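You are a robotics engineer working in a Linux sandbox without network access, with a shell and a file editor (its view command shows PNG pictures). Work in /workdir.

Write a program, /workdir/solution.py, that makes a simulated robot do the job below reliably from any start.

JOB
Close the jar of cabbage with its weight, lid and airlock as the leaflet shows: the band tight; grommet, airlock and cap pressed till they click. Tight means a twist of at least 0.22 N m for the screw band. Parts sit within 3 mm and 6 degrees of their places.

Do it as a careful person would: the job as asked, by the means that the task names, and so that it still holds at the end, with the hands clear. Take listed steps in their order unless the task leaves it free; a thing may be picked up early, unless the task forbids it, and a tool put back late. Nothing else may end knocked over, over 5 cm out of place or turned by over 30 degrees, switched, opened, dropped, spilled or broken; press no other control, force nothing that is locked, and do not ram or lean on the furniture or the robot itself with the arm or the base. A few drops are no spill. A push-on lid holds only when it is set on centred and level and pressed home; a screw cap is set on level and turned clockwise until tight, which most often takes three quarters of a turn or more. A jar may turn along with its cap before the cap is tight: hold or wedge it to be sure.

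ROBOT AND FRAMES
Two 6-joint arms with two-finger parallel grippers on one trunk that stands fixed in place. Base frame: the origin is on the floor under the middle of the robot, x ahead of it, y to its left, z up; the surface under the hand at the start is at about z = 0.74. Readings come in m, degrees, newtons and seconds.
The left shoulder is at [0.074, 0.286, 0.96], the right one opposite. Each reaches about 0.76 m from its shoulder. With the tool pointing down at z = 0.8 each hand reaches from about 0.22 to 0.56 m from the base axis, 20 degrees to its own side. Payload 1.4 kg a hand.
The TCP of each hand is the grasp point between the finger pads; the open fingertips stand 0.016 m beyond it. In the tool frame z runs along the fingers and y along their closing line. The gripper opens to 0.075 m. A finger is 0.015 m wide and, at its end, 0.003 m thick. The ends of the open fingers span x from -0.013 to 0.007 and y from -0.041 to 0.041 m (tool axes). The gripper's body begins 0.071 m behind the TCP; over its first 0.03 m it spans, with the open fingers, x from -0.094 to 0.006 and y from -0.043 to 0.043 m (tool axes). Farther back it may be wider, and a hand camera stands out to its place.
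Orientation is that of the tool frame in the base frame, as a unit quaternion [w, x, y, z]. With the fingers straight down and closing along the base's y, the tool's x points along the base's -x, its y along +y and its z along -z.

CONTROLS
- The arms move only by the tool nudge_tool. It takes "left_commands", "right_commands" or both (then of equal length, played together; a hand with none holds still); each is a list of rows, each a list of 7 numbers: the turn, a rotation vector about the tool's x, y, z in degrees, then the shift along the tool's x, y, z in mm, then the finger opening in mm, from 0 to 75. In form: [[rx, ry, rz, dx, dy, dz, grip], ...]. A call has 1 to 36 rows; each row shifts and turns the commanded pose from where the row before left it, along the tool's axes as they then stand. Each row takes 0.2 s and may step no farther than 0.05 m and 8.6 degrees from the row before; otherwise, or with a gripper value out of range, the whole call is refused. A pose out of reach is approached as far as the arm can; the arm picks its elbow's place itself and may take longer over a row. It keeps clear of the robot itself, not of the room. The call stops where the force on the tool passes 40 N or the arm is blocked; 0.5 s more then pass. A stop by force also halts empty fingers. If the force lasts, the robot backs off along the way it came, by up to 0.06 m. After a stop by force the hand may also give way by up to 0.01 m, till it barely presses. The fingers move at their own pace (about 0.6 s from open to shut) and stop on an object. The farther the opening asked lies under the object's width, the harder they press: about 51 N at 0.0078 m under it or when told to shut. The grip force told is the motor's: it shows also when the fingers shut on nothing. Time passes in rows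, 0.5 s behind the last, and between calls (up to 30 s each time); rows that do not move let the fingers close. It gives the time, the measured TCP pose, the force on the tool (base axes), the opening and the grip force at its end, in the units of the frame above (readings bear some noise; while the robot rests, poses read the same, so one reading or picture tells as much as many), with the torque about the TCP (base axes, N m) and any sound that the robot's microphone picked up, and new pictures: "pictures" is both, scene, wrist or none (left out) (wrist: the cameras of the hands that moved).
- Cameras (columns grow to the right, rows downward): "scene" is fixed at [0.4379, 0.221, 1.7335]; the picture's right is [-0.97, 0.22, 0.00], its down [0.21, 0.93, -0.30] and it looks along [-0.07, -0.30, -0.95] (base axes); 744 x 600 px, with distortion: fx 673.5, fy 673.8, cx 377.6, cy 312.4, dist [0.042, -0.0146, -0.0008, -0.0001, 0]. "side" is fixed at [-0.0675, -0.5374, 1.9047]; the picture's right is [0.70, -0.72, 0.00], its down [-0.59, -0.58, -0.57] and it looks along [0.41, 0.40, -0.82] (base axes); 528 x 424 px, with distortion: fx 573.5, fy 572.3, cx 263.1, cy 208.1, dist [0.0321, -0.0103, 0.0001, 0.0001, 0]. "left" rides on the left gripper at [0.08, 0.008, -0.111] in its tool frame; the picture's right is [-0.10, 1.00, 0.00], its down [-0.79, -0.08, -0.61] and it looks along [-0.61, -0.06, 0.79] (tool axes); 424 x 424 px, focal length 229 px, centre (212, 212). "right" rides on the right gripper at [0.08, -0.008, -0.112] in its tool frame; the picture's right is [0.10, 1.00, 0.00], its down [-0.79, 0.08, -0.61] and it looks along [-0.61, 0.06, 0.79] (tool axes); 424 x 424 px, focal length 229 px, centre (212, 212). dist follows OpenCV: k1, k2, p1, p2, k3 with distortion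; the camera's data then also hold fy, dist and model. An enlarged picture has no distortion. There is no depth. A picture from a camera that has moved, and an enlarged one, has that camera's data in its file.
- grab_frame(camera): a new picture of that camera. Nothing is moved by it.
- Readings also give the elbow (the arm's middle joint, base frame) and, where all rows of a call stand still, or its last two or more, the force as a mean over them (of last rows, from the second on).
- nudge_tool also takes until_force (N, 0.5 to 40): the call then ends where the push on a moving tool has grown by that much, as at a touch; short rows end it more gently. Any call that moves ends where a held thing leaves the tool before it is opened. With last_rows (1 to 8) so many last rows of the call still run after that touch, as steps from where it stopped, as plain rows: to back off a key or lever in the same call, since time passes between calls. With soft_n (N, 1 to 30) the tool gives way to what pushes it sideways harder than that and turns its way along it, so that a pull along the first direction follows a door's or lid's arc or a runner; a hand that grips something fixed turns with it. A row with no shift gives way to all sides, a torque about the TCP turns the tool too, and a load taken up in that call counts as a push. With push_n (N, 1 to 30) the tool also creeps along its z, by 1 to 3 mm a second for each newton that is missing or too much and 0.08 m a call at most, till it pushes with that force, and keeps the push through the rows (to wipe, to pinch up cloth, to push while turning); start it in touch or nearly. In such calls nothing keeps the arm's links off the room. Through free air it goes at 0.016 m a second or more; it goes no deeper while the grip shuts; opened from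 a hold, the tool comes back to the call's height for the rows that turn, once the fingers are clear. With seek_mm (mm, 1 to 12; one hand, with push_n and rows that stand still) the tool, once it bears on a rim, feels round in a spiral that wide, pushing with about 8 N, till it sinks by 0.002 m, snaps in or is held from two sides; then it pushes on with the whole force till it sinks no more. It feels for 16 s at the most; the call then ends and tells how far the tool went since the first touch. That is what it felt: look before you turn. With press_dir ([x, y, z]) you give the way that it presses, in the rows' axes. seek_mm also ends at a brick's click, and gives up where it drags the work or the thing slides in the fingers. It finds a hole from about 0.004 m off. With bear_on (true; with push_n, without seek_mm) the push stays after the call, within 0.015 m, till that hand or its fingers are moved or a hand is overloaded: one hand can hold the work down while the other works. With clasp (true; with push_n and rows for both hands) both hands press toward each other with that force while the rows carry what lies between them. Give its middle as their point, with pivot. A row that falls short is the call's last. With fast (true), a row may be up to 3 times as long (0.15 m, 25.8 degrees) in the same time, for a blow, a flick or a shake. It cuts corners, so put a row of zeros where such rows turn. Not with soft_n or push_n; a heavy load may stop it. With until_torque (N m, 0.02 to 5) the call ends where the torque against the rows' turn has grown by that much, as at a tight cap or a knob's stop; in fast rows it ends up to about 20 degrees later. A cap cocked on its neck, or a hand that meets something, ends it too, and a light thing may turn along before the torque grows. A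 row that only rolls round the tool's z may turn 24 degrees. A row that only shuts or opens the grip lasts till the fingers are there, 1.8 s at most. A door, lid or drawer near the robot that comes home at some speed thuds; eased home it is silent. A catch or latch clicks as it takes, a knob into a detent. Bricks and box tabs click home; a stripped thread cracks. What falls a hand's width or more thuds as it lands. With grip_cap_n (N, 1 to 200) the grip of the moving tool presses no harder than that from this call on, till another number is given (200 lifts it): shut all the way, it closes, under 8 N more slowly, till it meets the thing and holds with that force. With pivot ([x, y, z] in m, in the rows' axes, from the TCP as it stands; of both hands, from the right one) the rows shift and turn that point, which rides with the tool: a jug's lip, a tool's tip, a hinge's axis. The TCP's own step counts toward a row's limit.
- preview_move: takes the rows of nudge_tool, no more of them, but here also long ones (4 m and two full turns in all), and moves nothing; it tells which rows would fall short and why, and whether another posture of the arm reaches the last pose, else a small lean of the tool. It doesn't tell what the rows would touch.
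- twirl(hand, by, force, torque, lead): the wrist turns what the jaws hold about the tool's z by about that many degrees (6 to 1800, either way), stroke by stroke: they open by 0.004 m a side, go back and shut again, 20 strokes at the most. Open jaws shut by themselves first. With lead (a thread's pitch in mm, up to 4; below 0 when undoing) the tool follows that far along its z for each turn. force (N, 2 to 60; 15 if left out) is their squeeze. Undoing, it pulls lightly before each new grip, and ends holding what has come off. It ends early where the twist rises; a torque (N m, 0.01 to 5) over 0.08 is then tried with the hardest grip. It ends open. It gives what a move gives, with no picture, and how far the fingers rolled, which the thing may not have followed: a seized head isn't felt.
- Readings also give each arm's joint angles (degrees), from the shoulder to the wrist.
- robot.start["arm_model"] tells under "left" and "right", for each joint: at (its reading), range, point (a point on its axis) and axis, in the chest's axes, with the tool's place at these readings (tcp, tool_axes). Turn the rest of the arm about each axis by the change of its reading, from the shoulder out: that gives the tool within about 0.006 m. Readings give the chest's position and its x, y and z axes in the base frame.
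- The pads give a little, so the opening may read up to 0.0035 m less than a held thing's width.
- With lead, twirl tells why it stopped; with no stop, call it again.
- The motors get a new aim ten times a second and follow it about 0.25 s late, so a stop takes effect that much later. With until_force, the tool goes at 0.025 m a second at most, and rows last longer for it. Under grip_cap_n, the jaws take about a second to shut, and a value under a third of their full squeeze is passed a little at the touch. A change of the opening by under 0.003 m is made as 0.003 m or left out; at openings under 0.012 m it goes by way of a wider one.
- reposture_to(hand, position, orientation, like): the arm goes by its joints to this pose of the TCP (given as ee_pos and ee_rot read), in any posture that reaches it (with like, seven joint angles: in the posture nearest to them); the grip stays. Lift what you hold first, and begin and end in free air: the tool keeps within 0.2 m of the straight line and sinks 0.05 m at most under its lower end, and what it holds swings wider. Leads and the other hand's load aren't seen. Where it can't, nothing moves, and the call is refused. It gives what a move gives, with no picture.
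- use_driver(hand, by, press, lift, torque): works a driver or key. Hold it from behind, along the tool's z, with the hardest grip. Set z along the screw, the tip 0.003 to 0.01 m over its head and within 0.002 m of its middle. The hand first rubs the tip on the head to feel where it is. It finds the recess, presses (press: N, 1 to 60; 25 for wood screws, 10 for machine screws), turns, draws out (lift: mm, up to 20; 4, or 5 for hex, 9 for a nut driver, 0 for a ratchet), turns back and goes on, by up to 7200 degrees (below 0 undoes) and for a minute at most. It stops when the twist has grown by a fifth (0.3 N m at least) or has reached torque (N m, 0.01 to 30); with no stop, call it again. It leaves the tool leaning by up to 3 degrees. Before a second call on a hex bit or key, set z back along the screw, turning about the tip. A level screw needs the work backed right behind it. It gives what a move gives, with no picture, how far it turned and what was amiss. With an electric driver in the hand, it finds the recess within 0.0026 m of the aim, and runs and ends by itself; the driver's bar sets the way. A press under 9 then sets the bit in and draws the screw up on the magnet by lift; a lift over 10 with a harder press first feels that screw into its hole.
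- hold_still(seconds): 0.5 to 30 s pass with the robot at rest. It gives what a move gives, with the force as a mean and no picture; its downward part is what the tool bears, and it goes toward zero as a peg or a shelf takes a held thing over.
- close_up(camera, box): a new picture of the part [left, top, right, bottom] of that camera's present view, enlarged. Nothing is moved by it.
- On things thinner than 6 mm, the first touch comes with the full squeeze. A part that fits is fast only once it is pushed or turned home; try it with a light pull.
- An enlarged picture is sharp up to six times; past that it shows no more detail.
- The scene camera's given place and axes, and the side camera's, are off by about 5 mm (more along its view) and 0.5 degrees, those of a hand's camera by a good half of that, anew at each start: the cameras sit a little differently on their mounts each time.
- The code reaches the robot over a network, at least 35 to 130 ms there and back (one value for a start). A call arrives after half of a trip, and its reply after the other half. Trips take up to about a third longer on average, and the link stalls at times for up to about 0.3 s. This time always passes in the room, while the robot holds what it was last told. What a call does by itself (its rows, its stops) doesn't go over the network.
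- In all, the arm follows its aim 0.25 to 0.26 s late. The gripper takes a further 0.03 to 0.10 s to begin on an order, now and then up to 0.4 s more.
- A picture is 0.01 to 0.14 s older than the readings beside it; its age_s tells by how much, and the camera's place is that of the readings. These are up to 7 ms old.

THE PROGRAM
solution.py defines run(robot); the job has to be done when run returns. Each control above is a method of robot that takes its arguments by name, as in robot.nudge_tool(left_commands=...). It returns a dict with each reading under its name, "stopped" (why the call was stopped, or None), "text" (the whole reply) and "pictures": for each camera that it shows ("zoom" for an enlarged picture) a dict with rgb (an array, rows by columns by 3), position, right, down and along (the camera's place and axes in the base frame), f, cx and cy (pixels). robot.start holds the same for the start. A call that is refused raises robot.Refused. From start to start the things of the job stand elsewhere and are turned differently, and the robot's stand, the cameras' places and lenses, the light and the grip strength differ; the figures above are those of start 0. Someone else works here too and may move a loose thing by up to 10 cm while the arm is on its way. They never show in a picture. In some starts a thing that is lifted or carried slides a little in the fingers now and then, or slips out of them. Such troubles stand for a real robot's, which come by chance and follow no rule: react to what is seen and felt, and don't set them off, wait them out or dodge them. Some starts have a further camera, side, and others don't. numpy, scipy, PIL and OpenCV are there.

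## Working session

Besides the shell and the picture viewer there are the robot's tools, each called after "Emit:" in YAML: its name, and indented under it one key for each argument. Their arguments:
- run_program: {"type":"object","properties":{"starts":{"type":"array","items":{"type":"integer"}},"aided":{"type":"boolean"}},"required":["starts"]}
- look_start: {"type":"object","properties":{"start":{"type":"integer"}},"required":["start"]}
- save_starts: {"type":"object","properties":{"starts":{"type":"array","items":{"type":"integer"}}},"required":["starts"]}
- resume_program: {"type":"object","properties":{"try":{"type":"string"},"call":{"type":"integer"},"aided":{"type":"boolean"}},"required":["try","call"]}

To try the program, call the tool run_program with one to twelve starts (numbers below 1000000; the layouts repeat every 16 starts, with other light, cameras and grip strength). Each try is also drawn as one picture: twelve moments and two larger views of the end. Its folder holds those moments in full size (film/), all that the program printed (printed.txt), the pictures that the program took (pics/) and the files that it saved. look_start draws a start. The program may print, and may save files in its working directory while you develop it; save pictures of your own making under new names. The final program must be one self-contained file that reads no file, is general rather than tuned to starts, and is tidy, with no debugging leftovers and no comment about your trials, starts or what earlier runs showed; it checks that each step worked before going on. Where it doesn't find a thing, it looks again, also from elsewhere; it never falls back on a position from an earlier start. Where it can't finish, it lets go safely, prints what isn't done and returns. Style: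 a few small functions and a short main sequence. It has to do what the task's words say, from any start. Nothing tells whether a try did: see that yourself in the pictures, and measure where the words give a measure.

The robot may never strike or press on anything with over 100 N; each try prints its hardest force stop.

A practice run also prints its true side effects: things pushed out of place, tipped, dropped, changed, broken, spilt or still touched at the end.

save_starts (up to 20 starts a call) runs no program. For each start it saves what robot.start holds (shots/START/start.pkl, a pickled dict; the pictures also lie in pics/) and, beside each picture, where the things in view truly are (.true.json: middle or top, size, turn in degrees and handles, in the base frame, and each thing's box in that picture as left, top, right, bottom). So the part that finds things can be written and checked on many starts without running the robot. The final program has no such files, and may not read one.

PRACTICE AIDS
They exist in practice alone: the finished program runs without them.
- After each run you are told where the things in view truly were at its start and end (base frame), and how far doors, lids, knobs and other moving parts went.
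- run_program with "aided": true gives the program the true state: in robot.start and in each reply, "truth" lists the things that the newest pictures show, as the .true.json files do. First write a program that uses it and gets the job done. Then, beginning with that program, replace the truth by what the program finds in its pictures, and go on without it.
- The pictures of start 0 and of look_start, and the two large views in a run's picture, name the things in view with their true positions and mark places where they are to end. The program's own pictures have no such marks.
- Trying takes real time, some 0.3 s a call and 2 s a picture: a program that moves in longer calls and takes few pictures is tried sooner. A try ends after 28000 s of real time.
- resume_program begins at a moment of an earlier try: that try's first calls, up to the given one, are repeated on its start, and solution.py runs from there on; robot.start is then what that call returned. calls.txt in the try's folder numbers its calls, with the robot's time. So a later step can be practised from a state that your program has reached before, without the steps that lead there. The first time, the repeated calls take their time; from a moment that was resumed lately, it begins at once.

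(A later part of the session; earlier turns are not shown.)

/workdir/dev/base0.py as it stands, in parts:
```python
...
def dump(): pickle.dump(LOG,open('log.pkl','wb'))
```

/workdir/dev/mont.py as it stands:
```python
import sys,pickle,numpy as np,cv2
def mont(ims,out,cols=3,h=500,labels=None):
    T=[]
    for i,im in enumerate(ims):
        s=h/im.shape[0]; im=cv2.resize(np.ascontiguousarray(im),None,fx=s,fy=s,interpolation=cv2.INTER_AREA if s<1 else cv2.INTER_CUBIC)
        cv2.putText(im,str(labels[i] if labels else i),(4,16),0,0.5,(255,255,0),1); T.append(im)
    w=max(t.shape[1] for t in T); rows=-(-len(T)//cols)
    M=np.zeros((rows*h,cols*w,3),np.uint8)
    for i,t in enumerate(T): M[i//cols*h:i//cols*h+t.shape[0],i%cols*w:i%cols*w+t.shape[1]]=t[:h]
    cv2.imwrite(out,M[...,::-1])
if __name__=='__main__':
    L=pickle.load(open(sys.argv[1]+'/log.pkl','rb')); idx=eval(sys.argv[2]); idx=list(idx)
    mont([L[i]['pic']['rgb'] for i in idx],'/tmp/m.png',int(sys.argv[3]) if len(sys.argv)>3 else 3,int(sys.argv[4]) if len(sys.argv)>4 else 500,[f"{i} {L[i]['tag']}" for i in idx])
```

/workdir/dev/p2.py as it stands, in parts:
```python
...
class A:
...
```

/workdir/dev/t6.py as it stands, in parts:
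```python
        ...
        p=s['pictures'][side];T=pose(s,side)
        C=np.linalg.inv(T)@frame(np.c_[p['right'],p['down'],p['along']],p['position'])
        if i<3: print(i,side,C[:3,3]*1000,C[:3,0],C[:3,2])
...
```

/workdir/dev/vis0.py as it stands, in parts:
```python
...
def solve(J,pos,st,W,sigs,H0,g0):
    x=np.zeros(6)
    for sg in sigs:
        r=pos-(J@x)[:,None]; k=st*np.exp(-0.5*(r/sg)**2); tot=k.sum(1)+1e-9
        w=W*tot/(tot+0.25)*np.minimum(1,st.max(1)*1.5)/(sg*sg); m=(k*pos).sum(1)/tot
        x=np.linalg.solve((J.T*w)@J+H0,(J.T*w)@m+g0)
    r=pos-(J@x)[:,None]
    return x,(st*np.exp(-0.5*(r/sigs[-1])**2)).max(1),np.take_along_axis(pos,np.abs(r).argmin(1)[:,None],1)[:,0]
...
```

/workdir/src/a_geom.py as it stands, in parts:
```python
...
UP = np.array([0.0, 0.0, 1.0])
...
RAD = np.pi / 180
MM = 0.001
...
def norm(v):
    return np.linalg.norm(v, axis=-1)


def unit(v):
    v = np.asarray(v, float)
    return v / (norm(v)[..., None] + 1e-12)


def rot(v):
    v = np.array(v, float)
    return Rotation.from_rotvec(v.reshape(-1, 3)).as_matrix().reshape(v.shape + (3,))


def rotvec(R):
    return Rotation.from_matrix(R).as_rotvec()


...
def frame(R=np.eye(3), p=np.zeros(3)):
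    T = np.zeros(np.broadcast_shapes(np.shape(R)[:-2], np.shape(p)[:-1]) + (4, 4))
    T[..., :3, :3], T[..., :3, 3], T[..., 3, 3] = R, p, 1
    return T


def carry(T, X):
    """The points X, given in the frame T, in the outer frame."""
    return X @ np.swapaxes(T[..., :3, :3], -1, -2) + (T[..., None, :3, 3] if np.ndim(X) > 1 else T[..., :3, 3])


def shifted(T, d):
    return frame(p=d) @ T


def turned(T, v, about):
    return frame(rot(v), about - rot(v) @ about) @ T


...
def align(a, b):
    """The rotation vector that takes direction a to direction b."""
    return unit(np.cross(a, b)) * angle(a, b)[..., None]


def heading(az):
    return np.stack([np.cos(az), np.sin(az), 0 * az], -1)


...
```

View /tmp/m.png

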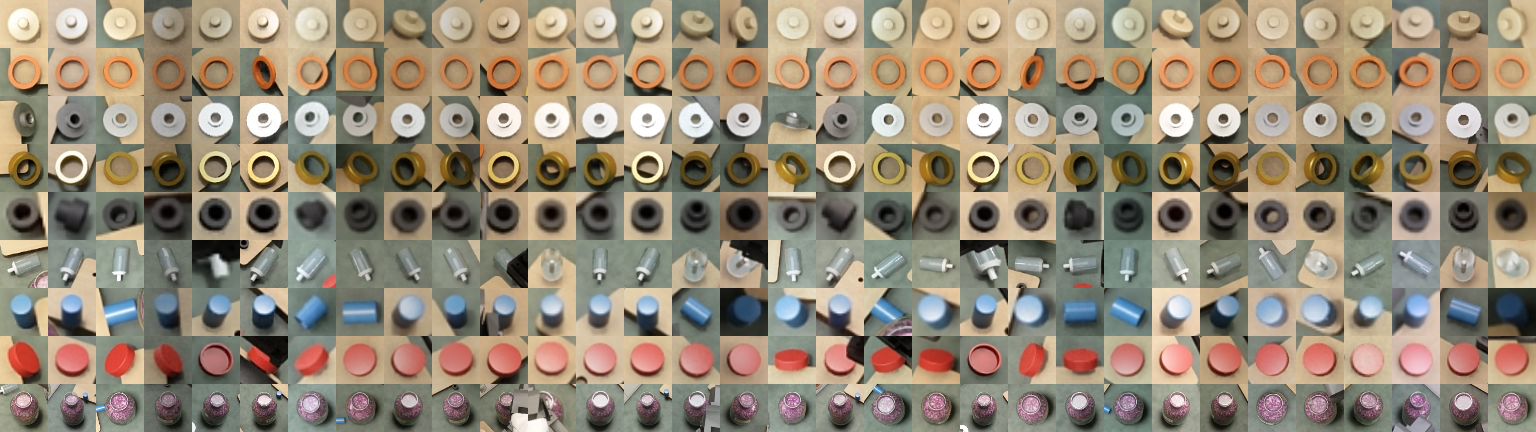

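```bash
cd /workdir; cat > src/b_shapes.py <<'E'
# ---------------------------------------------------------------- shapes

def posed(centre, axis):
    return frame(rot(align(UP, unit(np.asarray(axis) + [1e-6, 0, 0]))), centre)


def cylinder_gap(P, radius, low, high):
    """Signed distance of points from a cylinder about the z axis."""
    r, h = norm(P[..., :2]) - radius, np.abs(P[..., 2] - (low + high) / 2) - (high - low) / 2
    return np.hypot(np.maximum(r, 0), np.maximum(h, 0)) + np.minimum(np.maximum(r, h), 0)


def box_gap(P, half):
    d = np.abs(P) - half
    return norm(np.maximum(d, 0)) + np.minimum(d.max(-1), 0)


def strokes(corners, step):
    """Points and tangents along a chain of straight lines."""
    X, tangents = [], []
    for a, b in zip(corners[:-1], corners[1:]):
        n = max(1, round(norm(b - a) / step))
        X.append(a + np.outer((np.arange(n) + 0.5) / n, b - a))
        tangents.append(np.tile(unit(b - a), (n, 1)))
    return np.concatenate(X), np.concatenate(tangents)


class Turned:
    """A solid of revolution about z, its origin at half height.

    profile: (radius, height, crispness of the circle there), anticlockwise, in mm.
    bulk: cylinders (radius, from, to) that enclose it. core: its opaque part, if it is see-through.
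    """

    def __init__(self, profile, bulk, core=None):
        profile = np.array(profile, float)
        self.height = profile[:, 1].max() * MM
        self.bulk = np.array(bulk) * MM - [0, self.height / 2, self.height / 2]
        self.corners, self.crisp = profile[:, :2] * MM - [0, self.height / 2], profile[:, 2]
        self.radius = self.corners[:, 0].max()
        self.size = np.hypot(self.radius, self.height / 2)
        self.step = min(2 * MM, self.size / 14)
        self.sides = np.roll(self.corners, -1, 0) - self.corners
        self.normals = unit(self.sides[:, ::-1] * [1, -1])
        self.convex = np.sum(np.roll(self.normals, 1, 0) * self.sides, 1) < 0
        counts = (2 * np.pi * self.corners[:, 0] / self.step).astype(int) * (self.crisp >= 0)
        self.circle = np.repeat(np.arange(len(counts)), counts)
        self.phase = np.concatenate([(np.arange(n) + 0.5) / max(n, 1) for n in counts]) * 2 * np.pi
        self.clear = core is not None
        solid = np.zeros((int(self.height * 1e4) + 9, int(self.radius * 1e4) + 4), np.uint8)
        cv2.fillPoly(solid, [np.round(np.array(core or profile)[:, :2] * 10 + [0, 4]).astype(np.int32)], 1)
        self.solid = cv2.erode(solid, np.ones((3, 3), np.uint8)) > 0
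        self.hull = np.array([r * heading(t) + h * UP for r, *ends in self.bulk for h in ends
                              for t in np.arange(16) * np.pi / 8])

    def gap(self, P):
        return np.min([cylinder_gap(P, *c) for c in self.bulk], 0)

    def contains(self, P):
        rows, columns = self.solid.shape
        return self.solid[np.clip(((P[..., 2] + self.height / 2) * 1e4 + 4.5).astype(int), 0, rows - 1),
                          np.clip((norm(P[..., :2]) * 1e4 + 0.5).astype(int), 0, columns - 1)]

    def edges(self, eye):
        """The points, tangents and weights of the edges seen from eye."""
        k, az, far = self.circle, np.arctan2(eye[1], eye[0]), norm(eye[:2]) + 1e-9
        out = heading(self.phase + az)
        X = [out * self.corners[k, :1] + UP * self.corners[k, 1:]]
        sight = np.c_[np.sum((eye - X[0]) * out, 1), eye[2] - X[0][:, 2]]
        below, above = np.sum(self.normals[k - 1] * sight, 1), np.sum(self.normals[k] * sight, 1)
        crease = (below > 0) & (above > 0) | self.clear
        weights = [np.where((below * above < 0) & self.convex[k], 1, self.crisp[k] * crease)]
        tangents = [np.cross(UP, out)]
        for n, p, side, crisp in zip(self.normals, self.corners, self.sides, self.crisp):
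            cos = (p[0] - n[1] * (eye[2] - p[1]) / n[0]) / far if n[0] > 0.2 and crisp >= 0 else 2
            count = round(norm(side) * (1 - 0.7 * (unit(side) @ unit([far * cos, eye[2]])) ** 2) / self.step)
            for sign in (1, -1) if abs(cos) < 1 and count else ():
                plane = np.array([heading(az + sign * np.arccos(cos)), UP])
                X.append((p + np.outer((np.arange(count) + 0.5) / count, side)) @ plane)
                tangents.append(np.tile(unit(side) @ plane, (count, 1)))
                weights.append(np.ones(count))
        X, tangents, weights = map(np.concatenate, (X, tangents, weights))
        keep = np.flatnonzero(weights)
        reach = np.r_[0.3, 0.6, np.arange(1, 2000 * self.size, 500 * self.step)] * MM
        keep = keep[~self.contains(X[keep, None] + unit(eye - X[keep])[:, None] * reach[:, None]).any(1)]
        return X[keep], tangents[keep], weights[keep]


class Board:
    """A square wooden board with rounded corners."""
    height = 18 * MM

    def __init__(self, width):
        self.half = np.array([width, width, self.height]) / 2
        self.size, self.step, corner = norm(self.half), 4 * MM, 9 * MM
        outline = [(width / 2 - corner) * 2 ** 0.5 * heading((k + 0.5) * np.pi / 2) + corner * heading((k + t) * np.pi / 2)
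                   for k in range(4) for t in (0, 0.33, 0.67, 1)]
        self.outline, self.tangents = strokes(np.array(outline + outline[:1]), self.step)

    def gap(self, P):
        return box_gap(P, self.half)

    def edges(self, eye):
        X, lift = self.outline, UP * self.height / 2
        near = np.sum((eye - X) * np.cross(self.tangents, UP), 1) > 0.04 * eye[2]
        return (np.r_[X + lift, X[near] - lift], np.r_[self.tangents, self.tangents[near]],
                np.r_[np.ones(len(X)), np.full(near.sum(), 0.5)])


class Leaflet:
    """A paper tent; its ridge runs along y."""
    half = np.array([0.0965, 0.21, 0.1325])
    height, size, step = 2 * half[2], norm(half), 0.01

    def gap(self, P):
        slope = unit([2 * self.half[2], self.half[0]])
        return np.maximum(box_gap(P, self.half), np.abs(P[..., 0]) * slope[0] + (P[..., 2] - self.half[2]) * slope[1])

    def edges(self, eye):
        face = np.array([[-1, -1, -1], [-1, 1, -1], [0, 1, 1], [0, -1, 1], [-1, -1, -1]]) * self.half
        X, tangents = strokes(face, self.step)
        return X, tangents, np.ones(len(X))


class Fingers:
    """The gripper's fingers in the tool frame, at a given opening."""
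    size, step = 0.04, 1.5 * MM

    def __init__(self, opening):
        self.half = opening / 2

    def edges(self, eye):
        lines = [[(6.08, 0.3, 15.93), (6.08, 2.44, 15.93), (6.17, 7.52, -12.41), (6.47, 15.63, -32.31)],
                 [(-4.49, 0, 15.75), (-26.2, 0.46, -8.05)]]
        parts = [strokes((np.array(line) * MM + [0, self.half, 0]) * [1, s, 1], self.step)
                 for line in lines for s in (1, -1)]
        X, tangents = map(np.concatenate, zip(*parts))
        return X, tangents, np.ones(len(X))

    def contains(self, P, margin=0.7):
        x, y, z = P[..., 0] / MM, (np.abs(P[..., 1]) - self.half) / MM, P[..., 2] / MM
        back = np.interp(z, [-56, -8, 16], [-105, -26, -4.5])
        thick = np.interp(z, [-56, -32, -12, 16], [25, 15.6, 7.5, 2.5])
        finger = (y > -margin) & (y < thick + margin) & (z < 16 + margin) & (x > back - margin)
        return (x < 6.2 + margin) & (finger | (z < -68) & (np.abs(P[..., 1]) < 0.045))


E
cat > src/c_view.py <<'E'
# ---------------------------------------------------------------- fitting shapes to pictures

class View:
    """A picture without distortion, the camera's place, and the things that may hide others in it."""

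    def __init__(self, picture, camera=None, screens=()):
        given = frame(np.c_[picture['right'], picture['down'], picture['along']], picture['position'])
        camera = given if camera is None else camera
        self.R, self.eye, self.screens = rot(rotvec(camera[:3, :3])), camera[:3, 3], list(screens)
        self.f, self.centre = picture['f'], np.array([picture['cx'], picture['cy']]) - 0.5
        self.rgb = cv2.GaussianBlur(picture['rgb'].astype(np.float32), (0, 0), 1.0)
        self.extent = np.array(self.rgb.shape[1::-1])

    def pixel(self, X):
        d = (X - self.eye) @ self.R
        return self.centre + self.f * d[..., :2] / np.maximum(d[..., 2:], 1e-3)

    def scale(self, X):
        return self.f / np.maximum((X - self.eye) @ self.R[:, 2], 1e-3)

    def ray(self, u):
        u = (u - self.centre) / self.f
        return np.concatenate([u, np.ones_like(u[..., :1])], -1) @ self.R.T

    def at_height(self, u, z):
        ray = self.ray(u)
        return self.eye + ray * (z - self.eye[2]) / np.minimum(ray[..., 2:], -1e-3)

    def box(self, centre, radius):
        """The part of the picture that shows a ball, or None."""
        u, r = self.pixel(centre), radius * self.scale(centre) / (unit(centre - self.eye) @ self.R[:, 2])
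        low, high = np.maximum(u - r, 0), np.minimum(u + r, self.extent)
        return [int(v) for v in (*low, *high)] if (high - low).min() > max(0.7 * r, 8) else None

    def outline(self, shape, T, screened=True):
        """A shape's edge points, their pixels, normals and weights, and the share that is in sight."""
        X, tangents, weights = shape.edges(carry(np.linalg.inv(T), self.eye))
        X, tangents = carry(T, X), tangents @ T[:3, :3].T
        u = self.pixel(X)
        normals = unit(self.pixel(X + 1e-4 * tangents) - u)[:, ::-1] * [-1, 1]
        seen = (np.abs(u - self.extent / 2) < self.extent / 2 - 4).all(1) | (not screened)
        for screen, S in self.screens if screened else ():
            P, eye = carry(np.linalg.inv(S), X), carry(np.linalg.inv(S), self.eye)
            sight = unit(eye - P)
            reach = np.linspace(-1.5, 1.5, 60) * screen.size - np.sum(P * sight, 1)[:, None]
            seen &= ~screen.contains(P[:, None] + sight[:, None] * np.maximum(reach, MM)[..., None]).any(1)
        return X[seen], u[seen], normals[seen], weights[seen], weights[seen].sum() / weights.sum()

    def crossings(self, u, normals, reach):
        """The four clearest edges along each normal: their offsets and strengths."""
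        steps = np.arange(-reach - 2, reach + 3)
        line = u[:, None] + steps[:, None] * normals[:, None]
        across = normals[:, None, ::-1] * [-2.5, 2.5]
        profile = sum(cv2.remap(self.rgb, (line + k * across).astype(np.float32), None, cv2.INTER_LINEAR,
                                borderMode=cv2.BORDER_REPLICATE) for k in (-1, 0, 1)) / 3
        slope = norm(profile[:, 2:] - profile[:, :-2]) / 2
        before, here, after = slope[:, :-2], slope[:, 1:-1], slope[:, 2:]
        bend = np.minimum(before - 2 * here + after, -1e-9)
        offsets = steps[2:-2] + np.clip(0.5 * (before - after) / bend, -0.5, 0.5)
        faint = 0.035 * (profile[:, 2:-2].mean(2) + 20)
        strengths = (here >= before) * (here > after) * here ** 2 / (here ** 2 + faint ** 2)
        best = np.argsort(-strengths, 1)[:, :4]
        return np.take_along_axis(offsets, best, 1), np.take_along_axis(strengths, best, 1)

    def directions(self, shrink):
        """Maps of how clearly an edge runs through each pixel, for twelve directions of its normal."""
        small = cv2.resize(np.log(self.rgb + 20), None, fx=shrink, fy=shrink, interpolation=cv2.INTER_AREA)
        gx, gy = cv2.Sobel(small, -1, 1, 0) / 8, cv2.Sobel(small, -1, 0, 1) / 8
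        xx, yy, xy = (gx * gx).sum(2), (gy * gy).sum(2), (gx * gy).sum(2)
        maps = [((xx - yy) * np.cos(t) + 2 * xy * np.sin(t)) / (xx + yy + 0.05 ** 2) for t in np.arange(12) * np.pi / 6]
        return np.maximum(np.array(maps, np.float32), 0) ** 2


def belief(shift, tilt, spin=1e-4, axis=UP):
    """The information matrix of a pose known to within these spreads (m, rad)."""
    H = np.diag(np.r_[np.ones(3) / np.square(shift), np.ones(3) / tilt ** 2])
    H[3:, 3:] += np.outer(axis, axis) * (1 / spin ** 2 - 1 / tilt ** 2)
    return H


def difference(A, B):
    return np.r_[(A - B)[:3, 3], rotvec(A[:3, :3] @ B[:3, :3].T)]


def fit(view, shape, T, prior, home=None, slack=1.5 * MM):
    """Moves a shape from T on to the edges in view; gives its pose, the share that fits and the information."""
    home = T if home is None else home
    for stage in (1, 0.55, 0.3, 0.15):
        X, u, normals, weights, share = view.outline(shape, T)
        if len(X) < 12:
            return T, 0.0, prior
        spread = max(stage * slack * view.scale(T[:3, 3]), 0.9)
        offsets, strengths = view.crossings(u, normals, int(2.5 * spread) + 2)
        d = (X - view.eye) @ view.R
        J = np.c_[normals, -np.sum(normals * d[:, :2], 1) / d[:, 2]] * view.f / d[:, 2:] @ view.R.T
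        J, step = np.c_[J, np.cross(X - T[:3, 3], J)], np.zeros(6)
        for s in spread * np.array([1, 1, 0.85, 0.7, 0.7]):
            match = strengths * np.exp(-0.5 * ((offsets - (J @ step)[:, None]) / s) ** 2)
            total = match.sum(1) + 1e-9
            weighted = J.T * weights * total / (total + 0.25) * np.minimum(1, 1.5 * strengths.max(1)) / (9 * s * s)
            H = weighted @ J + prior
            step = np.linalg.solve(H, weighted @ ((match * offsets).sum(1) / total) + prior @ difference(home, T))
        T = shifted(turned(T, step[3:], T[:3, 3]), step[:3])
    return T, match.max(1) @ weights / weights.sum() * min(1, share / 0.4), H


def sweep(view, shape, poses, reach, tint=1.0):
    """Slides each pose across the picture to where its edges match best; gives them, the best first."""
    scale = view.scale(poses[0][:3, 3])
    shrink = min(1, 2.2 / (shape.step * scale))
    maps = view.directions(shrink)
    maps *= cv2.resize(np.float32(tint) * np.ones_like(view.rgb[..., 0]), maps.shape[:0:-1], interpolation=cv2.INTER_AREA)
    r = int(reach * scale * shrink) + 1
    limit, maps = np.array(maps.shape[:0:-1]) + r, np.pad(maps, ((0, 0), (2 * r + 1,) * 2, (2 * r + 1,) * 2))
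    found = []
    for T in poses:
        _, u, normals, weights, _ = view.outline(shape, T, screened=False)
        way = np.round(np.arctan2(normals[:, 1], normals[:, 0]) * 12 / np.pi).astype(int) % 12
        u = np.clip(np.round((u + 0.5) * shrink - 0.5), -r - 1, limit).astype(int) + r + 1
        score = np.zeros((2 * r + 1, 2 * r + 1), np.float32)
        for (x, y), k, w in zip(u.tolist(), way.tolist(), weights.tolist()):
            score += w * maps[k, y:y + 2 * r + 1, x:x + 2 * r + 1]
        offset = (np.array(np.unravel_index(score.argmax(), score.shape))[::-1] - r) / shrink
        found.append((score.max() / weights.sum(), shifted(T, view.R[:, :2] @ offset / view.scale(T[:3, 3]))))
    return [T for _, T in sorted(found, key=lambda entry: -entry[0])]


E
cat > src/d_parts.py <<'E'
# ---------------------------------------------------------------- the things of the job

SHAPES = {
    'jar': Turned([(0, 0, -1), (48, 0, 0), (48, 100, 0), (26, 122, 0.3), (26, 162, 0.5), (22.5, 162, -1), (22.5, 140, -1),
                   (21, 140, 1), (0, 140, 0)], [(48, 0, 115), (28, 115, 162)],
                  [(0, 0), (45, 0), (45, 100), (21, 122), (21, 140), (0, 140)]),
    'weight': Turned([(0, 0, 0), (18.5, 0, 0), (20.3, 0.7, 0), (21, 2.5, 0), (21, 7.5, 0), (20.3, 9.3, 0), (18.5, 10, 0), (7, 10, 0.4),
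                      (7, 19, 0), (6.4, 20.4, 0), (5, 21, 0), (0, 21, 0)], [(21, 0, 10), (7, 10, 21)]),
    'ring': Turned([(19, 0, 0.7), (22.5, 0, 0.7), (22.5, 5, 0.3), (26, 5, 0.7), (26, 9, 0.7), (19, 9, 0.7)], [(22.5, 0, 5), (26, 5, 9)]),
    'lid': Turned([(7.5, 0, 0.7), (18, 0, 0.7), (18, 4, 0.3), (26, 4, 0.7), (26, 6.5, 0.7), (12, 6.5, 0.5), (12, 16, 0.7), (7.5, 16, 0.7)],
                  [(18, 0, 4), (26, 4, 6.5), (12, 6.5, 16)]),
    'band': Turned([(27, 0, 0.7), (30, 0, 0.7), (30, 20.2, 0), (29.2, 21, 0.7), (21, 21, 0.7), (21, 17, 0.7), (27, 17, 0.1)], [(30, 0, 21)]),
    'grommet': Turned([(5.5, 0, 0.7), (7.5, 0, 0.7), (7.5, 8, 0.3), (10.3, 8, 0.7), (10.3, 17, 0.7), (5.5, 17, 0.7)], [(7.5, 0, 8), (10.3, 8, 17)]),
    'body': Turned([(0, 0, 0), (4.5, 0, 0.7), (4.5, 14, 0.5), (17, 18, 0.7), (17, 74, 0.7), (16, 74, -1), (16, 19, -1), (3.7, 19, 0), (3.7, 55, 0.7), (0, 55, 0)],
                   [(4.5, 0, 15), (17, 15, 74)], [(0, 0), (4.5, 0), (4.5, 14), (17, 18), (3.7, 19), (3.7, 55), (0, 55)]),
    'bell': Turned([(9, 0, 0.7), (11, 0, 0.7), (11, 30.5, 0), (10.6, 31.6, 0), (9.5, 32, 0), (0, 32, 0), (0, 30, 0), (9, 30, 0)], [(11, 0, 32)]),
    'cap': Turned([(17.5, 0, 0.7), (20.5, 0, 0.7), (20.5, 11, 0), (20.2, 11.7, 0.6), (19.5, 12, 0), (0, 12, 0), (0, 9, 0), (17.5, 9, 0.2)], [(20.5, 0, 12)]),
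    'lid board': Board(0.18), 'airlock board': Board(0.14), 'leaflet': Leaflet()}

E
cat > dev/lib.py <<'E'
import glob,pickle,sys,json,time,os
for _f in sorted(glob.glob('/workdir/src/*.py')): exec(compile(open(_f).read(),_f,'exec'))
sys.path.insert(0,'/workdir/dev')
from mont import mont
np.set_printoptions(precision=2,suppress=True,linewidth=200)
TN={'fermenting jar':'jar','clay weight':'weight','sealing ring':'ring','pierced lid':'lid','screw band':'band','rubber grommet':'grommet','airlock body':'body','float bell':'bell','airlock cap':'cap','lid board':'lid board','airlock board':'airlock board','airlock leaflet':'leaflet'}
def truth(n):
    t={}
    for k in (n%16,n%16+16):
        for f in glob.glob(f'/workdir/shots/{k}/pics/*.true.json'):
            t.update({TN[x['name']]:x for x in json.load(open(f))['things'] if x['name'] in TN})
    return t
def overlay(v,items,crop=None,z=1,gamma=0.7):
    im=cv2.resize((255*(v.rgb/255.)**gamma).astype(np.uint8),None,fx=z,fy=z,interpolation=cv2.INTER_CUBIC)
    for sh,T in items:
        X,u,n,w,_=v.outline(sh,T)
        for p,k in zip((u+.5)*z-.5,w): cv2.circle(im,tuple(np.round(p*16).astype(int)),10,(0,255,0) if k>=1 else (255,0,255),-1,cv2.LINE_AA,4)
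    if crop:
        sh,T=items[0];r=sh.size*v.scale(T[:3,3])*crop*z;c=v.pixel(T[:3,3])*z
        im=cv2.warpAffine(im,np.array([[1,0,int(r-c[0])],[0,1,int(r-c[1])]],float),(int(2*r),int(2*r)))
    return im
E
cat > /tmp/a.py <<'E'
exec(open('/workdir/dev/lib.py').read())
C={};ims=[];lab=[]
for d in sorted(glob.glob('runs/006_start*')):
    n=int(d.split('start')[1]);tr=truth(n);L=pickle.load(open(d+'/log.pkl','rb'));V=[View(e['pic']) for e in L if e['tag']=='quad']
    cols={}
    for name,t in tr.items():
        c=np.array(t['centre']);sh=SHAPES[name];v=min(V,key=lambda v:np.abs((v.pixel(c)-v.extent/2)/v.extent).max())
        if name=='leaflet': print(n,t['centre'],t['yaw'],t['size'],tr['jar']['centre']);continue
        if 'board' in name: P=[frame(rot(UP*t['yaw']*RAD),c)]
        else:
            ti=t['tilt']*RAD;P=[posed(c,np.sin(ti)*heading(p)+np.cos(ti)*UP) for p in np.arange(0,6.28,0.2 if np.sin(ti)>.01 else 7)]
        T,q,H=max((fit(v,sh,T,belief([.01,.01,.002],.05,1e-4,T[:3,2]),slack=.002) for T in sweep(v,sh,P,0.018)[:4]),key=lambda r:r[1])
        X,u,*_=v.outline(sh,T);m=np.zeros(v.rgb.shape[:2],np.uint8);cv2.fillConvexPoly(m,cv2.convexHull(u.astype(np.int32)),1);m=cv2.erode(m,np.ones((3,3)))
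        ys,xs=np.nonzero(m);ray=unit(v.ray(np.c_[xs,ys].astype(float)));dist=norm(T[:3,3]-v.eye)
        if 'board' not in name and name not in('jar','body'):
            Y=carry(np.linalg.inv(T),v.eye+ray[:,None]*(dist+np.linspace(-1,1,120)*sh.size)[:,None]);k=sh.contains(Y).sum(1)>2;ys,xs=ys[k],xs[k]
        cols[name]=v.rgb[ys,xs]
        if n in(0,1,7,11) and 'board' not in name: ims.append(overlay(v,[(sh,T)],1.2,3));lab.append(f'{q:.2f}')
    g=np.concatenate([v.rgb[::4,::4].reshape(-1,3) for v in V]);cols['mat']=g[(g[:,1]>g[:,0]*1.02)&(g[:,1]>g[:,2])]
    wb=np.array([210,183,143])/np.median(cols['lid board'],0)
    for k,c in cols.items(): C.setdefault(k,[]).append((c*wb)[np.random.randint(len(c),size=300)])
for k,c in C.items():
    c=np.concatenate(c).astype(np.float32);l=np.log(c+8);f=np.c_[l[:,0]-l[:,1],l[:,2]-l[:,1],.15*l[:,1]].astype(np.float32)
    _,lb,ce=cv2.kmeans(f,4,None,(3,30,1e-4),5,cv2.KMEANS_PP_CENTERS)
    print(k,[(tuple(np.median(c[lb[:,0]==i],0).astype(int).tolist()),round(float((lb==i).mean()),2)) for i in np.argsort(ce[:,2])])
mont(ims,'/tmp/m.png',9,170,lab)
E
python3 /tmp/a.py
```

```text
7 [0.68, 0.061, 0.873] -75.0 [0.42, 0.193, 0.265] [0.401, 0.013, 0.821]
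9 [0.706, -0.204, 0.873] -80.0 [0.42, 0.193, 0.265] [0.407, -0.085, 0.821]
jar [((124, 75, 94), 0.1), ((88, 87, 70), 0.32), ((129, 95, 100), 0.36), ((200, 180, 178), 0.22)]
weight [((141, 114, 79), 0.09), ((199, 178, 140), 0.23), ((223, 207, 176), 0.46), ((230, 220, 204), 0.22)]
ring [((175, 88, 31), 0.07), ((170, 93, 44), 0.07), ((227, 143, 83), 0.28), ((222, 152, 100), 0.59)]
lid [((92, 87, 68), 0.07), ((137, 127, 110), 0.12), ((231, 226, 216), 0.45), ((245, 246, 248), 0.36)]
bell [((79, 74, 70), 0.14), ((81, 131, 174), 0.17), ((125, 167, 192), 0.36), ((174, 195, 210), 0.33)]
band [((119, 94, 36), 0.26), ((128, 98, 29), 0.37), ((210, 187, 122), 0.14), ((233, 221, 177), 0.23)]
grommet [((15, 5, 3), 0.04), ((29, 19, 14), 0.09), ((39, 35, 32), 0.21), ((96, 89, 83), 0.66)]
body [((146, 139, 116), 0.11), ((133, 140, 129), 0.24), ((182, 180, 163), 0.26), ((166, 176, 173), 0.39)]
cap [((196, 59, 42), 0.22), ((210, 87, 70), 0.19), ((225, 129, 119), 0.31), ((227, 161, 152), 0.29)]
airlock board [((71, 51, 31), 0.04), ((225, 136, 124), 0.04), ((215, 190, 150), 0.31), ((224, 203, 171), 0.61)]
lid board [((157, 113, 33), 0.02), ((192, 134, 81), 0.06), ((209, 183, 143), 0.86), ((232, 223, 211), 0.06)]
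mat [((47, 48, 36), 0.03), ((117, 126, 109), 0.28), ((134, 136, 112), 0.2), ((143, 151, 133), 0.5)]
```

View /tmp/m.png

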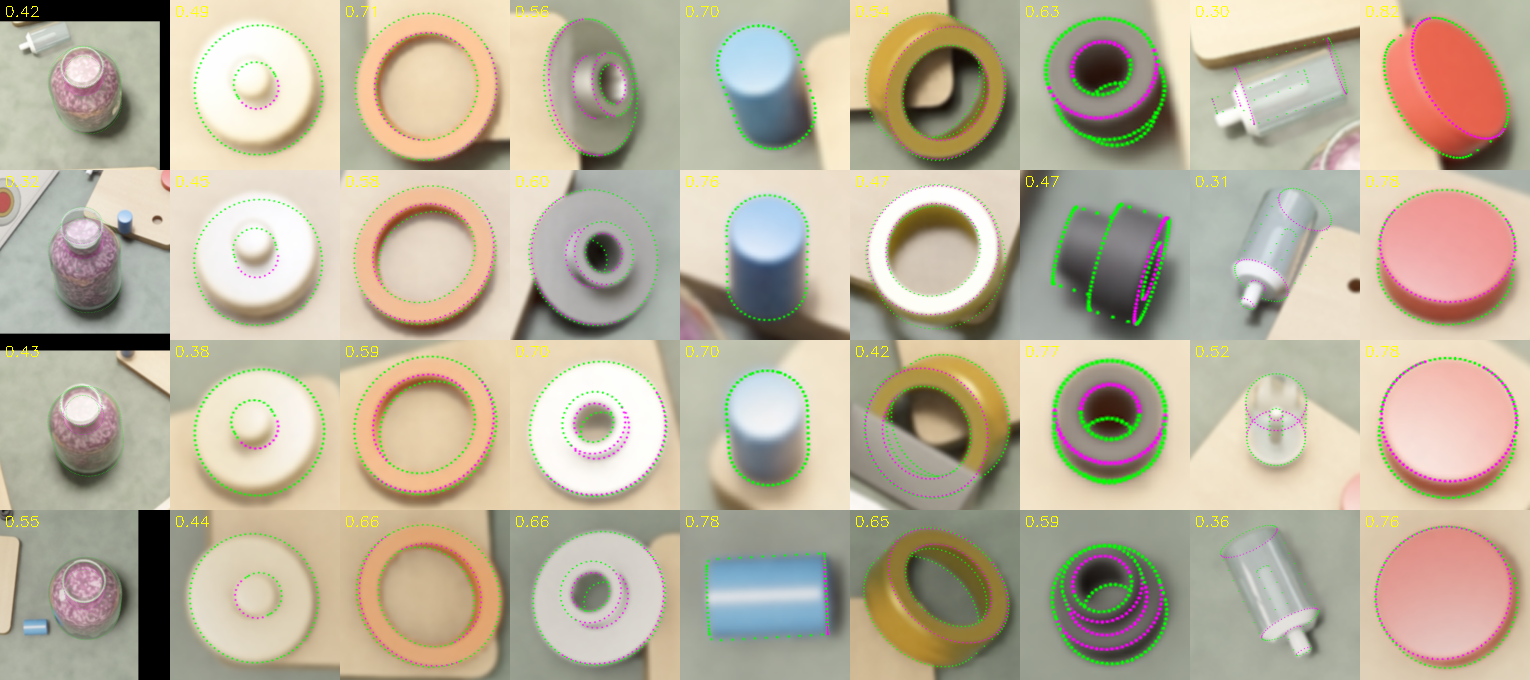

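```bash
cd /workdir; cat > dev/obs.py <<'E'
exec(open('/workdir/dev/lib.py').read())
out=[]
for run in ('005_start2','005_start15','005_start31'):
    L=pickle.load(open(f'/workdir/runs/{run}/log.pkl','rb'));tr=truth(int(run.split('start')[1]))
    for i,e in enumerate(L):
        if e['tag'] not in TN or 'board' in e['tag']: continue
        n=TN[e['tag']];v=View(e['pic']);t=tr[n];c=np.array(t['centre']);sh=SHAPES[n];u=v.pixel(c)
        if u.min()<50 or (u>v.extent-50).any(): continue
        ti=t['tilt']*RAD;P=[posed(c+dz*unit(c-v.eye),np.sin(ti)*heading(p)+np.cos(ti)*UP) for dz in((0,) if e['cam']=='scene' else(-.016,-.008,0,.008,.016)) for p in np.arange(0,6.28,0.2 if np.sin(ti)>.01 else 7)]
        T,q,H=max((fit(v,sh,T,belief([.01,.01,.003 if e['cam']=='scene' else .01],.03 if e['cam']=='scene' else .1,1e-4,T[:3,2]),slack=.002) for T in sweep(v,sh,P,0.03)[:6]),key=lambda r:r[1])
        out.append([n,e['cam'],e['pic'],T,q,f'{run[9:]} {i}'])
pickle.dump(out,open('/tmp/obs.pkl','wb'))
for n in SHAPES: print(n,np.array([o[4] for o in out if o[0]==n]))
E
python3 dev/obs.py; cat > dev/show.py <<'E'
exec(open('/workdir/dev/lib.py').read())
O=pickle.load(open('/tmp/obs.pkl','rb'));ims=[];lab=[]
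for a in sys.argv[3:]:
    n,idx=a.split(':');G=[o for o in O if o[0]==n]
    for i in eval(idx+','):
        o=G[i];ims.append(overlay(View(o[2]),[(SHAPES[n],o[3])],1.1 if n!='jar' else .7,2));lab.append(f'{i} {o[4]:.2f}')
mont(ims,'/tmp/m.png',int(sys.argv[1]),int(sys.argv[2]),lab)
E
python3 dev/show.py 4 450 body:0,1,2,3,5,6,7,9
```

```text
jar [0.43 0.37 0.37 0.42 0.41 0.36 0.44 0.38 0.42 0.33]
weight [0.56 0.73 0.6  0.72 0.68 0.68 0.74 0.53 0.46 0.66 0.66 0.71 0.56 0.44 0.67]
ring [0.74 0.71 0.75 0.74 0.72 0.7  0.71 0.75 0.75 0.73 0.72 0.74 0.7  0.75 0.7 ]
lid [0.49 0.53 0.55 0.57 0.45 0.5  0.53 0.5  0.45 0.53 0.54 0.51 0.54 0.44 0.53]
band [0.46 0.51 0.64 0.53 0.63 0.57 0.55 0.57 0.57 0.57 0.5  0.55 0.59 0.54 0.55]
grommet [0.49 0.7  0.54 0.7  0.7  0.5  0.74 0.75 0.71 0.8  0.54 0.75 0.76 0.72 0.79]
body [0.22 0.44 0.39 0.45 0.43 0.57 0.48 0.36 0.43 0.42 0.56 0.48 0.35 0.43 0.42]
bell [0.59 0.58 0.54 0.58 0.61 0.66 0.79 0.83 0.83 0.81 0.59 0.83 0.86 0.85 0.84]
cap [0.7  0.84 0.84 0.82 0.87 0.71 0.76 0.88 0.82 0.76 0.84 0.76 0.89 0.79 0.8 ]
lid board []
airlock board []
leaflet []
```

View /tmp/m.png

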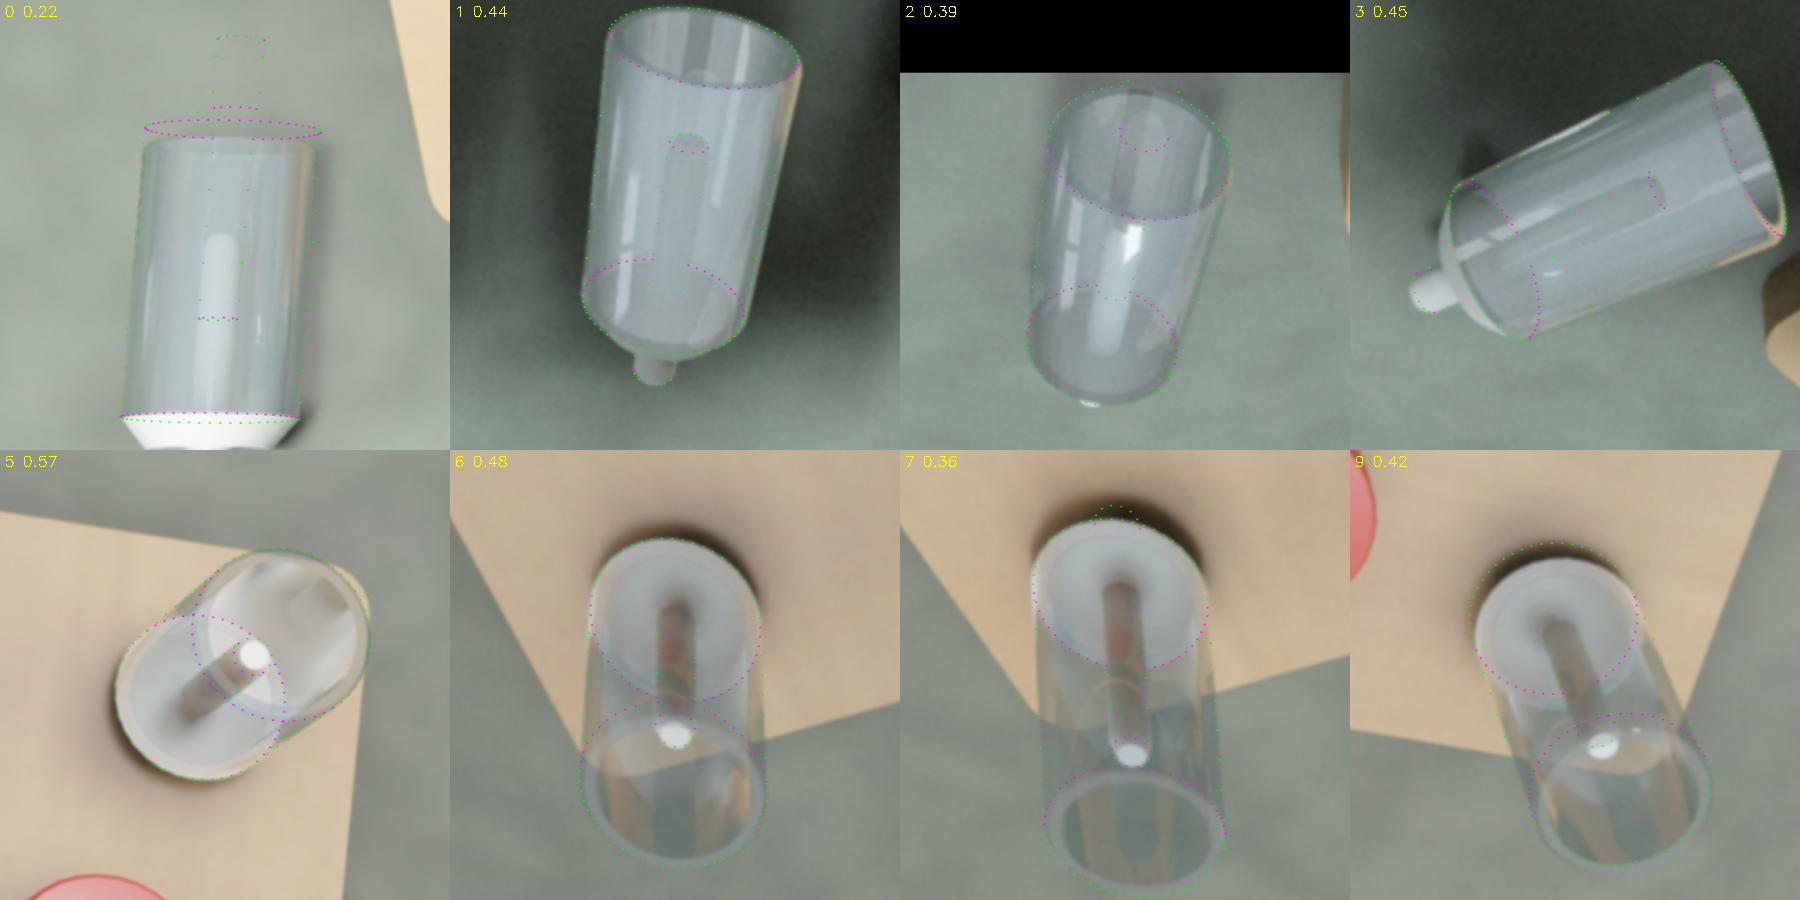

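```bash
cd /workdir; python3 - <<'E'
s=open('src/b_shapes.py').read()
s=s.replace("count = round(norm(side) * (1 - 0.7 * (unit(side) @ unit([far * cos, eye[2]])) ** 2) / self.step)","count = round(norm(side) * far / norm(eye) / self.step)")
open('src/b_shapes.py','w').write(s)
E
cat >> dev/lib.py <<'E'
def grid(v,T,R,H,k=8,gamma=.7):
    a=T[:3,2];e=unit(np.cross(a,v.eye-T[:3,3]));r,h=np.meshgrid(np.arange(-R*k,R*k)/k,np.arange((H+5)*k,-5*k,-1)/k)
    u=v.pixel(T[:3,3]+(r[...,None]*e+(h[...,None]-H/2)*a)*MM).astype(np.float32)
    im=cv2.remap((255*(v.rgb/255)**gamma).astype(np.uint8),u,None,cv2.INTER_CUBIC)
    for hh in range(0,int(H)+5,5):
        y=int((H+5-hh)*k);cv2.putText(im,str(hh),(0,y+4),0,.4,(255,255,0))
        for rr in range(-int(R//5)*5,int(R),5): cv2.circle(im,(int((R+rr)*k),y),1,(255,0,0),-1)
    return im
E
cat > /tmp/a.py <<'E'
exec(open('/workdir/dev/lib.py').read())
O=pickle.load(open('/tmp/obs.pkl','rb'));G=[o for o in O if o[0]=='body'];ims=[]
o=G[0];T=posed(o[3][:3,3]-o[3][:3,2]*0.0205*1+0*o[3][:3,2],-o[3][:3,2]);T=posed(o[3][:3,3]+o[3][:3,2]*0.0205,-o[3][:3,2])
ims.append(grid(View(o[2]),T,24,74))
for i in (1,3,4): ims.append(grid(View(G[i][2]),G[i][3],24,74))
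mont(ims,'/tmp/m.png',4,672)
E
python3 /tmp/a.py
```

```text
(no output)
```

View /tmp/m.png

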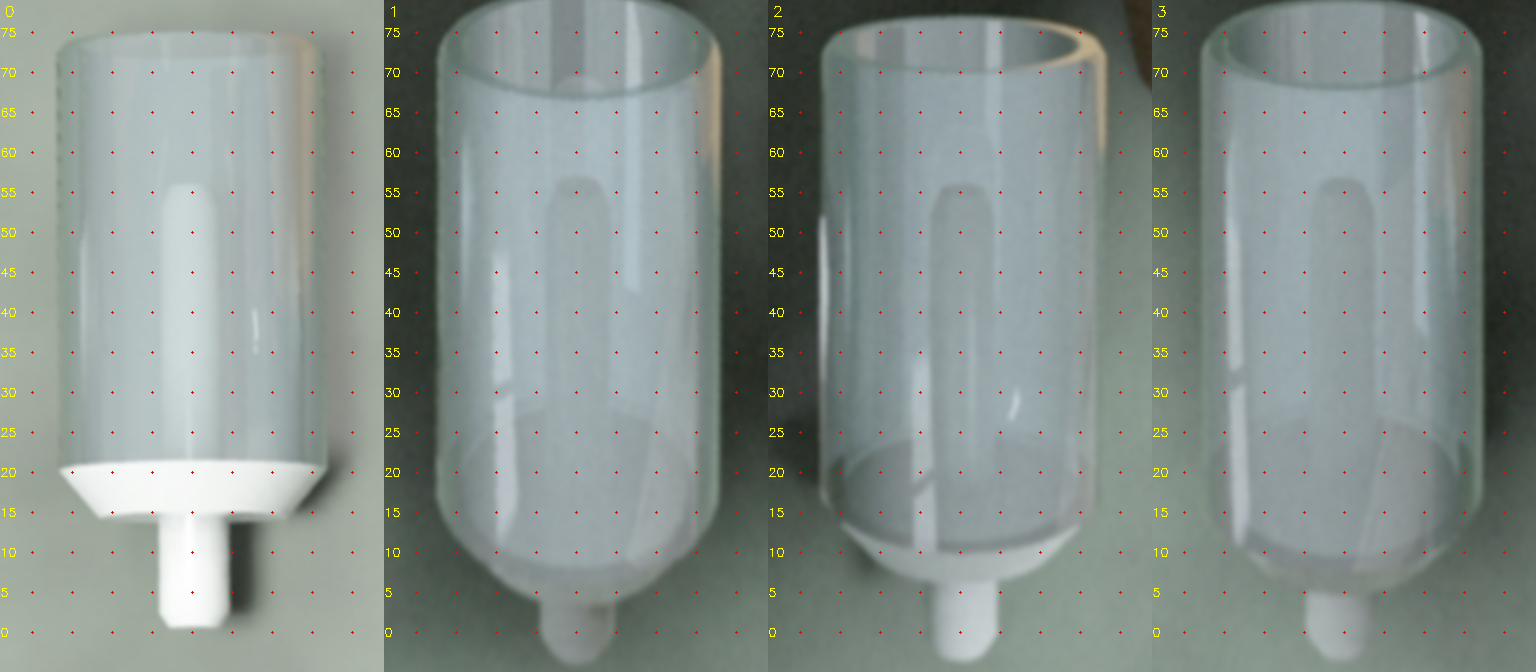

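```bash
cd /workdir; python3 - <<'E'
s=open('src/d_parts.py').read()
a=s.index("    'body'");b=s.index("    'bell'")
s=s[:a]+"""    'body': Turned([(0, 0, 0), (3.3, 0, 0.3), (4.4, 1.5, 0), (4.4, 14, 0.3), (12, 14, 0.6), (17, 20, 0.7), (17, 74, 0.5), (14.5, 74, 0.5),
                    (14.5, 20, -1), (3.6, 20, 0), (3.6, 53, 0), (2.7, 55, 0.6), (0, 55, 0)],
                   [(4.5, 0, 14), (14, 14, 17), (17, 17, 74)], [(0, 0), (3.3, 0), (4.4, 1.5), (4.4, 14), (12, 14), (17, 20), (3.6, 20), (3.6, 53), (2.7, 55), (0, 55)]),
"""+s[b:]
open('src/d_parts.py','w').write(s)
E
python3 dev/obs.py | grep body; cat > dev/bundle.py <<'E'
exec(open('/workdir/dev/lib.py').read())
O=pickle.load(open(os.environ.get('OBS','/tmp/obs.pkl'),'rb'))
for name in sys.argv[1:]:
    sh=SHAPES[name];P=np.c_[(sh.corners+[0,sh.height/2])/MM,sh.crisp].round(3)
    G=[[View(o[2]) if isinstance(o[2],dict) else o[2],o[3],o[1]] for o in O if o[0]==name and o[4]>0.33]
    rs=sorted(set(P[:,0])-{0,P[:,0].max()});hs=sorted(set(P[:,1])-{0})
    D=np.array([np.c_[P[:,0]==r,0*P[:,0]] for r in rs]+[np.c_[0*P[:,0],P[:,1]==h] for h in hs]);x=np.zeros(len(D));n=len(D)
    core=sh.solid
    for it in range(7):
        Q=P.copy();Q[:,:2]+=np.tensordot(x,D,1);s=Turned(Q.tolist(),[(1,0,1)],Q[:,:2].tolist() if sh.clear else None)
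        if sh.clear: s.solid=core
        A=np.eye(n)*2;b=-2*x;qs=[];hit=np.zeros((len(P),2))
        for g in G:
            v=g[0];T,q,_=fit(v,s,g[1],belief(.01,.1,1e-4,g[1][:3,2]),slack=.001);g[1]=T;qs.append(q)
            X,u,nr,w,_=v.outline(s,T);sc=v.scale(T[:3,3])*MM;sg=max(1,sc*[.8,.6,.45,.3,.25,.2,.2][it])
            off,st=v.crossings(u,nr,int(3*sg)+2);m=st*np.exp(-.5*(off/sg)**2);tot=m.sum(1)+1e-9;r=(m*off).sum(1)/tot;W=w*tot/(tot+.25)*np.minimum(1,1.5*st.max(1))/sc**2*3
            d=(X-v.eye)@v.R;J=np.c_[nr,-np.sum(nr*d[:,:2],1)/d[:,2]]*v.f/d[:,2:]@v.R.T
            L=carry(np.linalg.inv(T),X);rh=np.c_[norm(L[:,:2]),L[:,2]];t=np.clip(((rh[:,None]-s.corners)*s.sides).sum(2)/(s.sides**2).sum(1),0,1)
            k=norm(rh[:,None]-s.corners-t[...,None]*s.sides).argmin(1);t=t[np.arange(len(k)),k];k1=(k+1)%len(P)
            dr=D[:,k]*(1-t)[:,None]+D[:,k1]*t[:,None];out=unit(L*[1,1,0])@T[:3,:3].T
            Js=(dr[...,0]*(J*out).sum(1)+dr[...,1]*(J@T[:3,2])).T*MM;Jp=np.c_[J,np.cross(X-T[:3,3],J)]
            Hp=(Jp.T*W)@Jp+belief(.02,.1,1e-4,T[:3,2]);C=(Js.T*W)@Jp
            A+=(Js.T*W)@Js-C@np.linalg.solve(Hp,C.T);b+=(Js.T*W)@r-C@np.linalg.solve(Hp,(Jp.T*W)@r)
            np.add.at(hit,np.where(t>.99,k1,k),np.c_[m.max(1),np.ones(len(k))])
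        x+=np.clip(1.3*np.linalg.solve(A,b),-.7,.7)
        if it==0: q0=np.mean(qs)
    sd=np.sqrt(np.diag(np.linalg.inv(A)))
    print(name,len(G),round(q0,2),round(np.mean(qs),2),' '.join(f"{'r' if i<len(rs) else 'h'}{v:g}>{v+x[i]:.2f}({sd[i]:.2f})" for i,v in enumerate(rs+hs)),'hit',(hit[:,0]/(hit[:,1]+1e-9)).round(1))
E
python3 dev/bundle.py jar weight ring lid band grommet body bell cap
```

```text
body [0.27 0.48 0.38 0.46 0.44 0.53 0.43 0.45 0.39 0.44 0.51 0.46 0.46 0.43 0.46]
jar 10 0.39 0.4 r21>21.04(0.05) r22.5>22.50(0.71) r26>26.10(0.04) h100>99.07(0.37) h122>121.77(0.38) h140>140.19(0.36) h162>162.06(0.37) hit [0.  0.6 0.6 0.4 0.7 0.  0.  0.3 0. ]
weight 15 0.59 0.68 r5>5.04(0.52) r6.4>6.31(0.27) r7>6.94(0.06) r18.5>18.25(0.44) r20.3>20.37(0.12) h0.7>0.83(0.19) h2.5>2.27(0.33) h7.5>7.89(0.50) h9.3>10.31(0.20) h10>11.06(0.18) h19>19.39(0.35) h20.4>20.69(0.27) h21>21.23(0.18) hit [0.  0.6 0.8 0.7 0.7 0.9 0.7 0.7 0.7 0.6 0.8 0. ]
ring 15 0.7 0.79 r19>18.95(0.03) r22.5>20.69(0.17) h5>5.78(0.12) h9>9.77(0.10) hit [0.7 0.7 0.  0.8 0.9 0.9]
lid 15 0.48 0.7 r7.5>7.91(0.04) r12>12.50(0.03) r18>17.45(0.34) h4>5.44(0.19) h6.5>7.28(0.18) h16>16.33(0.19) hit [0.5 0.7 0.  0.6 0.9 0.7 0.6 0.9]
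band 15 0.53 0.73 r21>21.10(0.04) r27>27.95(0.13) r29.2>29.18(0.05) h17>18.24(0.16) h20.2>18.33(0.33) h21>21.15(0.14) hit [0.8 0.8 0.7 0.9 0.9 0.6 0. ]
grommet 15 0.67 0.76 r5.5>5.64(0.03) r7.5>6.28(0.15) h8>7.77(0.23) h17>16.52(0.25) hit [0.3 0.5 0.  0.8 0.9 0.9]
body 14 0.42 0.52 r2.7>2.82(0.09) r3.3>3.04(0.36) r3.6>3.83(0.04) r4.4>4.50(0.18) r12>12.10(0.34) r14.5>14.18(0.05) h1.5>1.73(0.52) h14>13.93(0.40) h20>19.68(0.29) h53>53.02(0.44) h55>55.53(0.31) h74>73.39(0.31) hit [0.  0.6 0.5 0.  0.8 0.7 0.4 0.5 0.  0.6 0.6 0.7 0. ]
bell 15 0.71 0.73 r9>9.00(0.71) r9.5>9.63(0.67) r10.6>10.71(0.14) h30>30.00(0.71) h30.5>30.03(0.55) h31.6>31.76(0.32) h32>32.09(0.24) hit [0.9 0.8 0.7 0.7 0.5 0.  0.  0. ]
cap 15 0.78 0.81 r17.5>17.50(0.71) r19.5>19.50(0.71) r20.2>20.34(0.05) h9>9.00(0.71) h11>11.15(0.52) h11.7>12.15(0.10) h12>12.00(0.71) hit [0.  0.8 0.9 0.9 0.  0.  0.  0. ]
```

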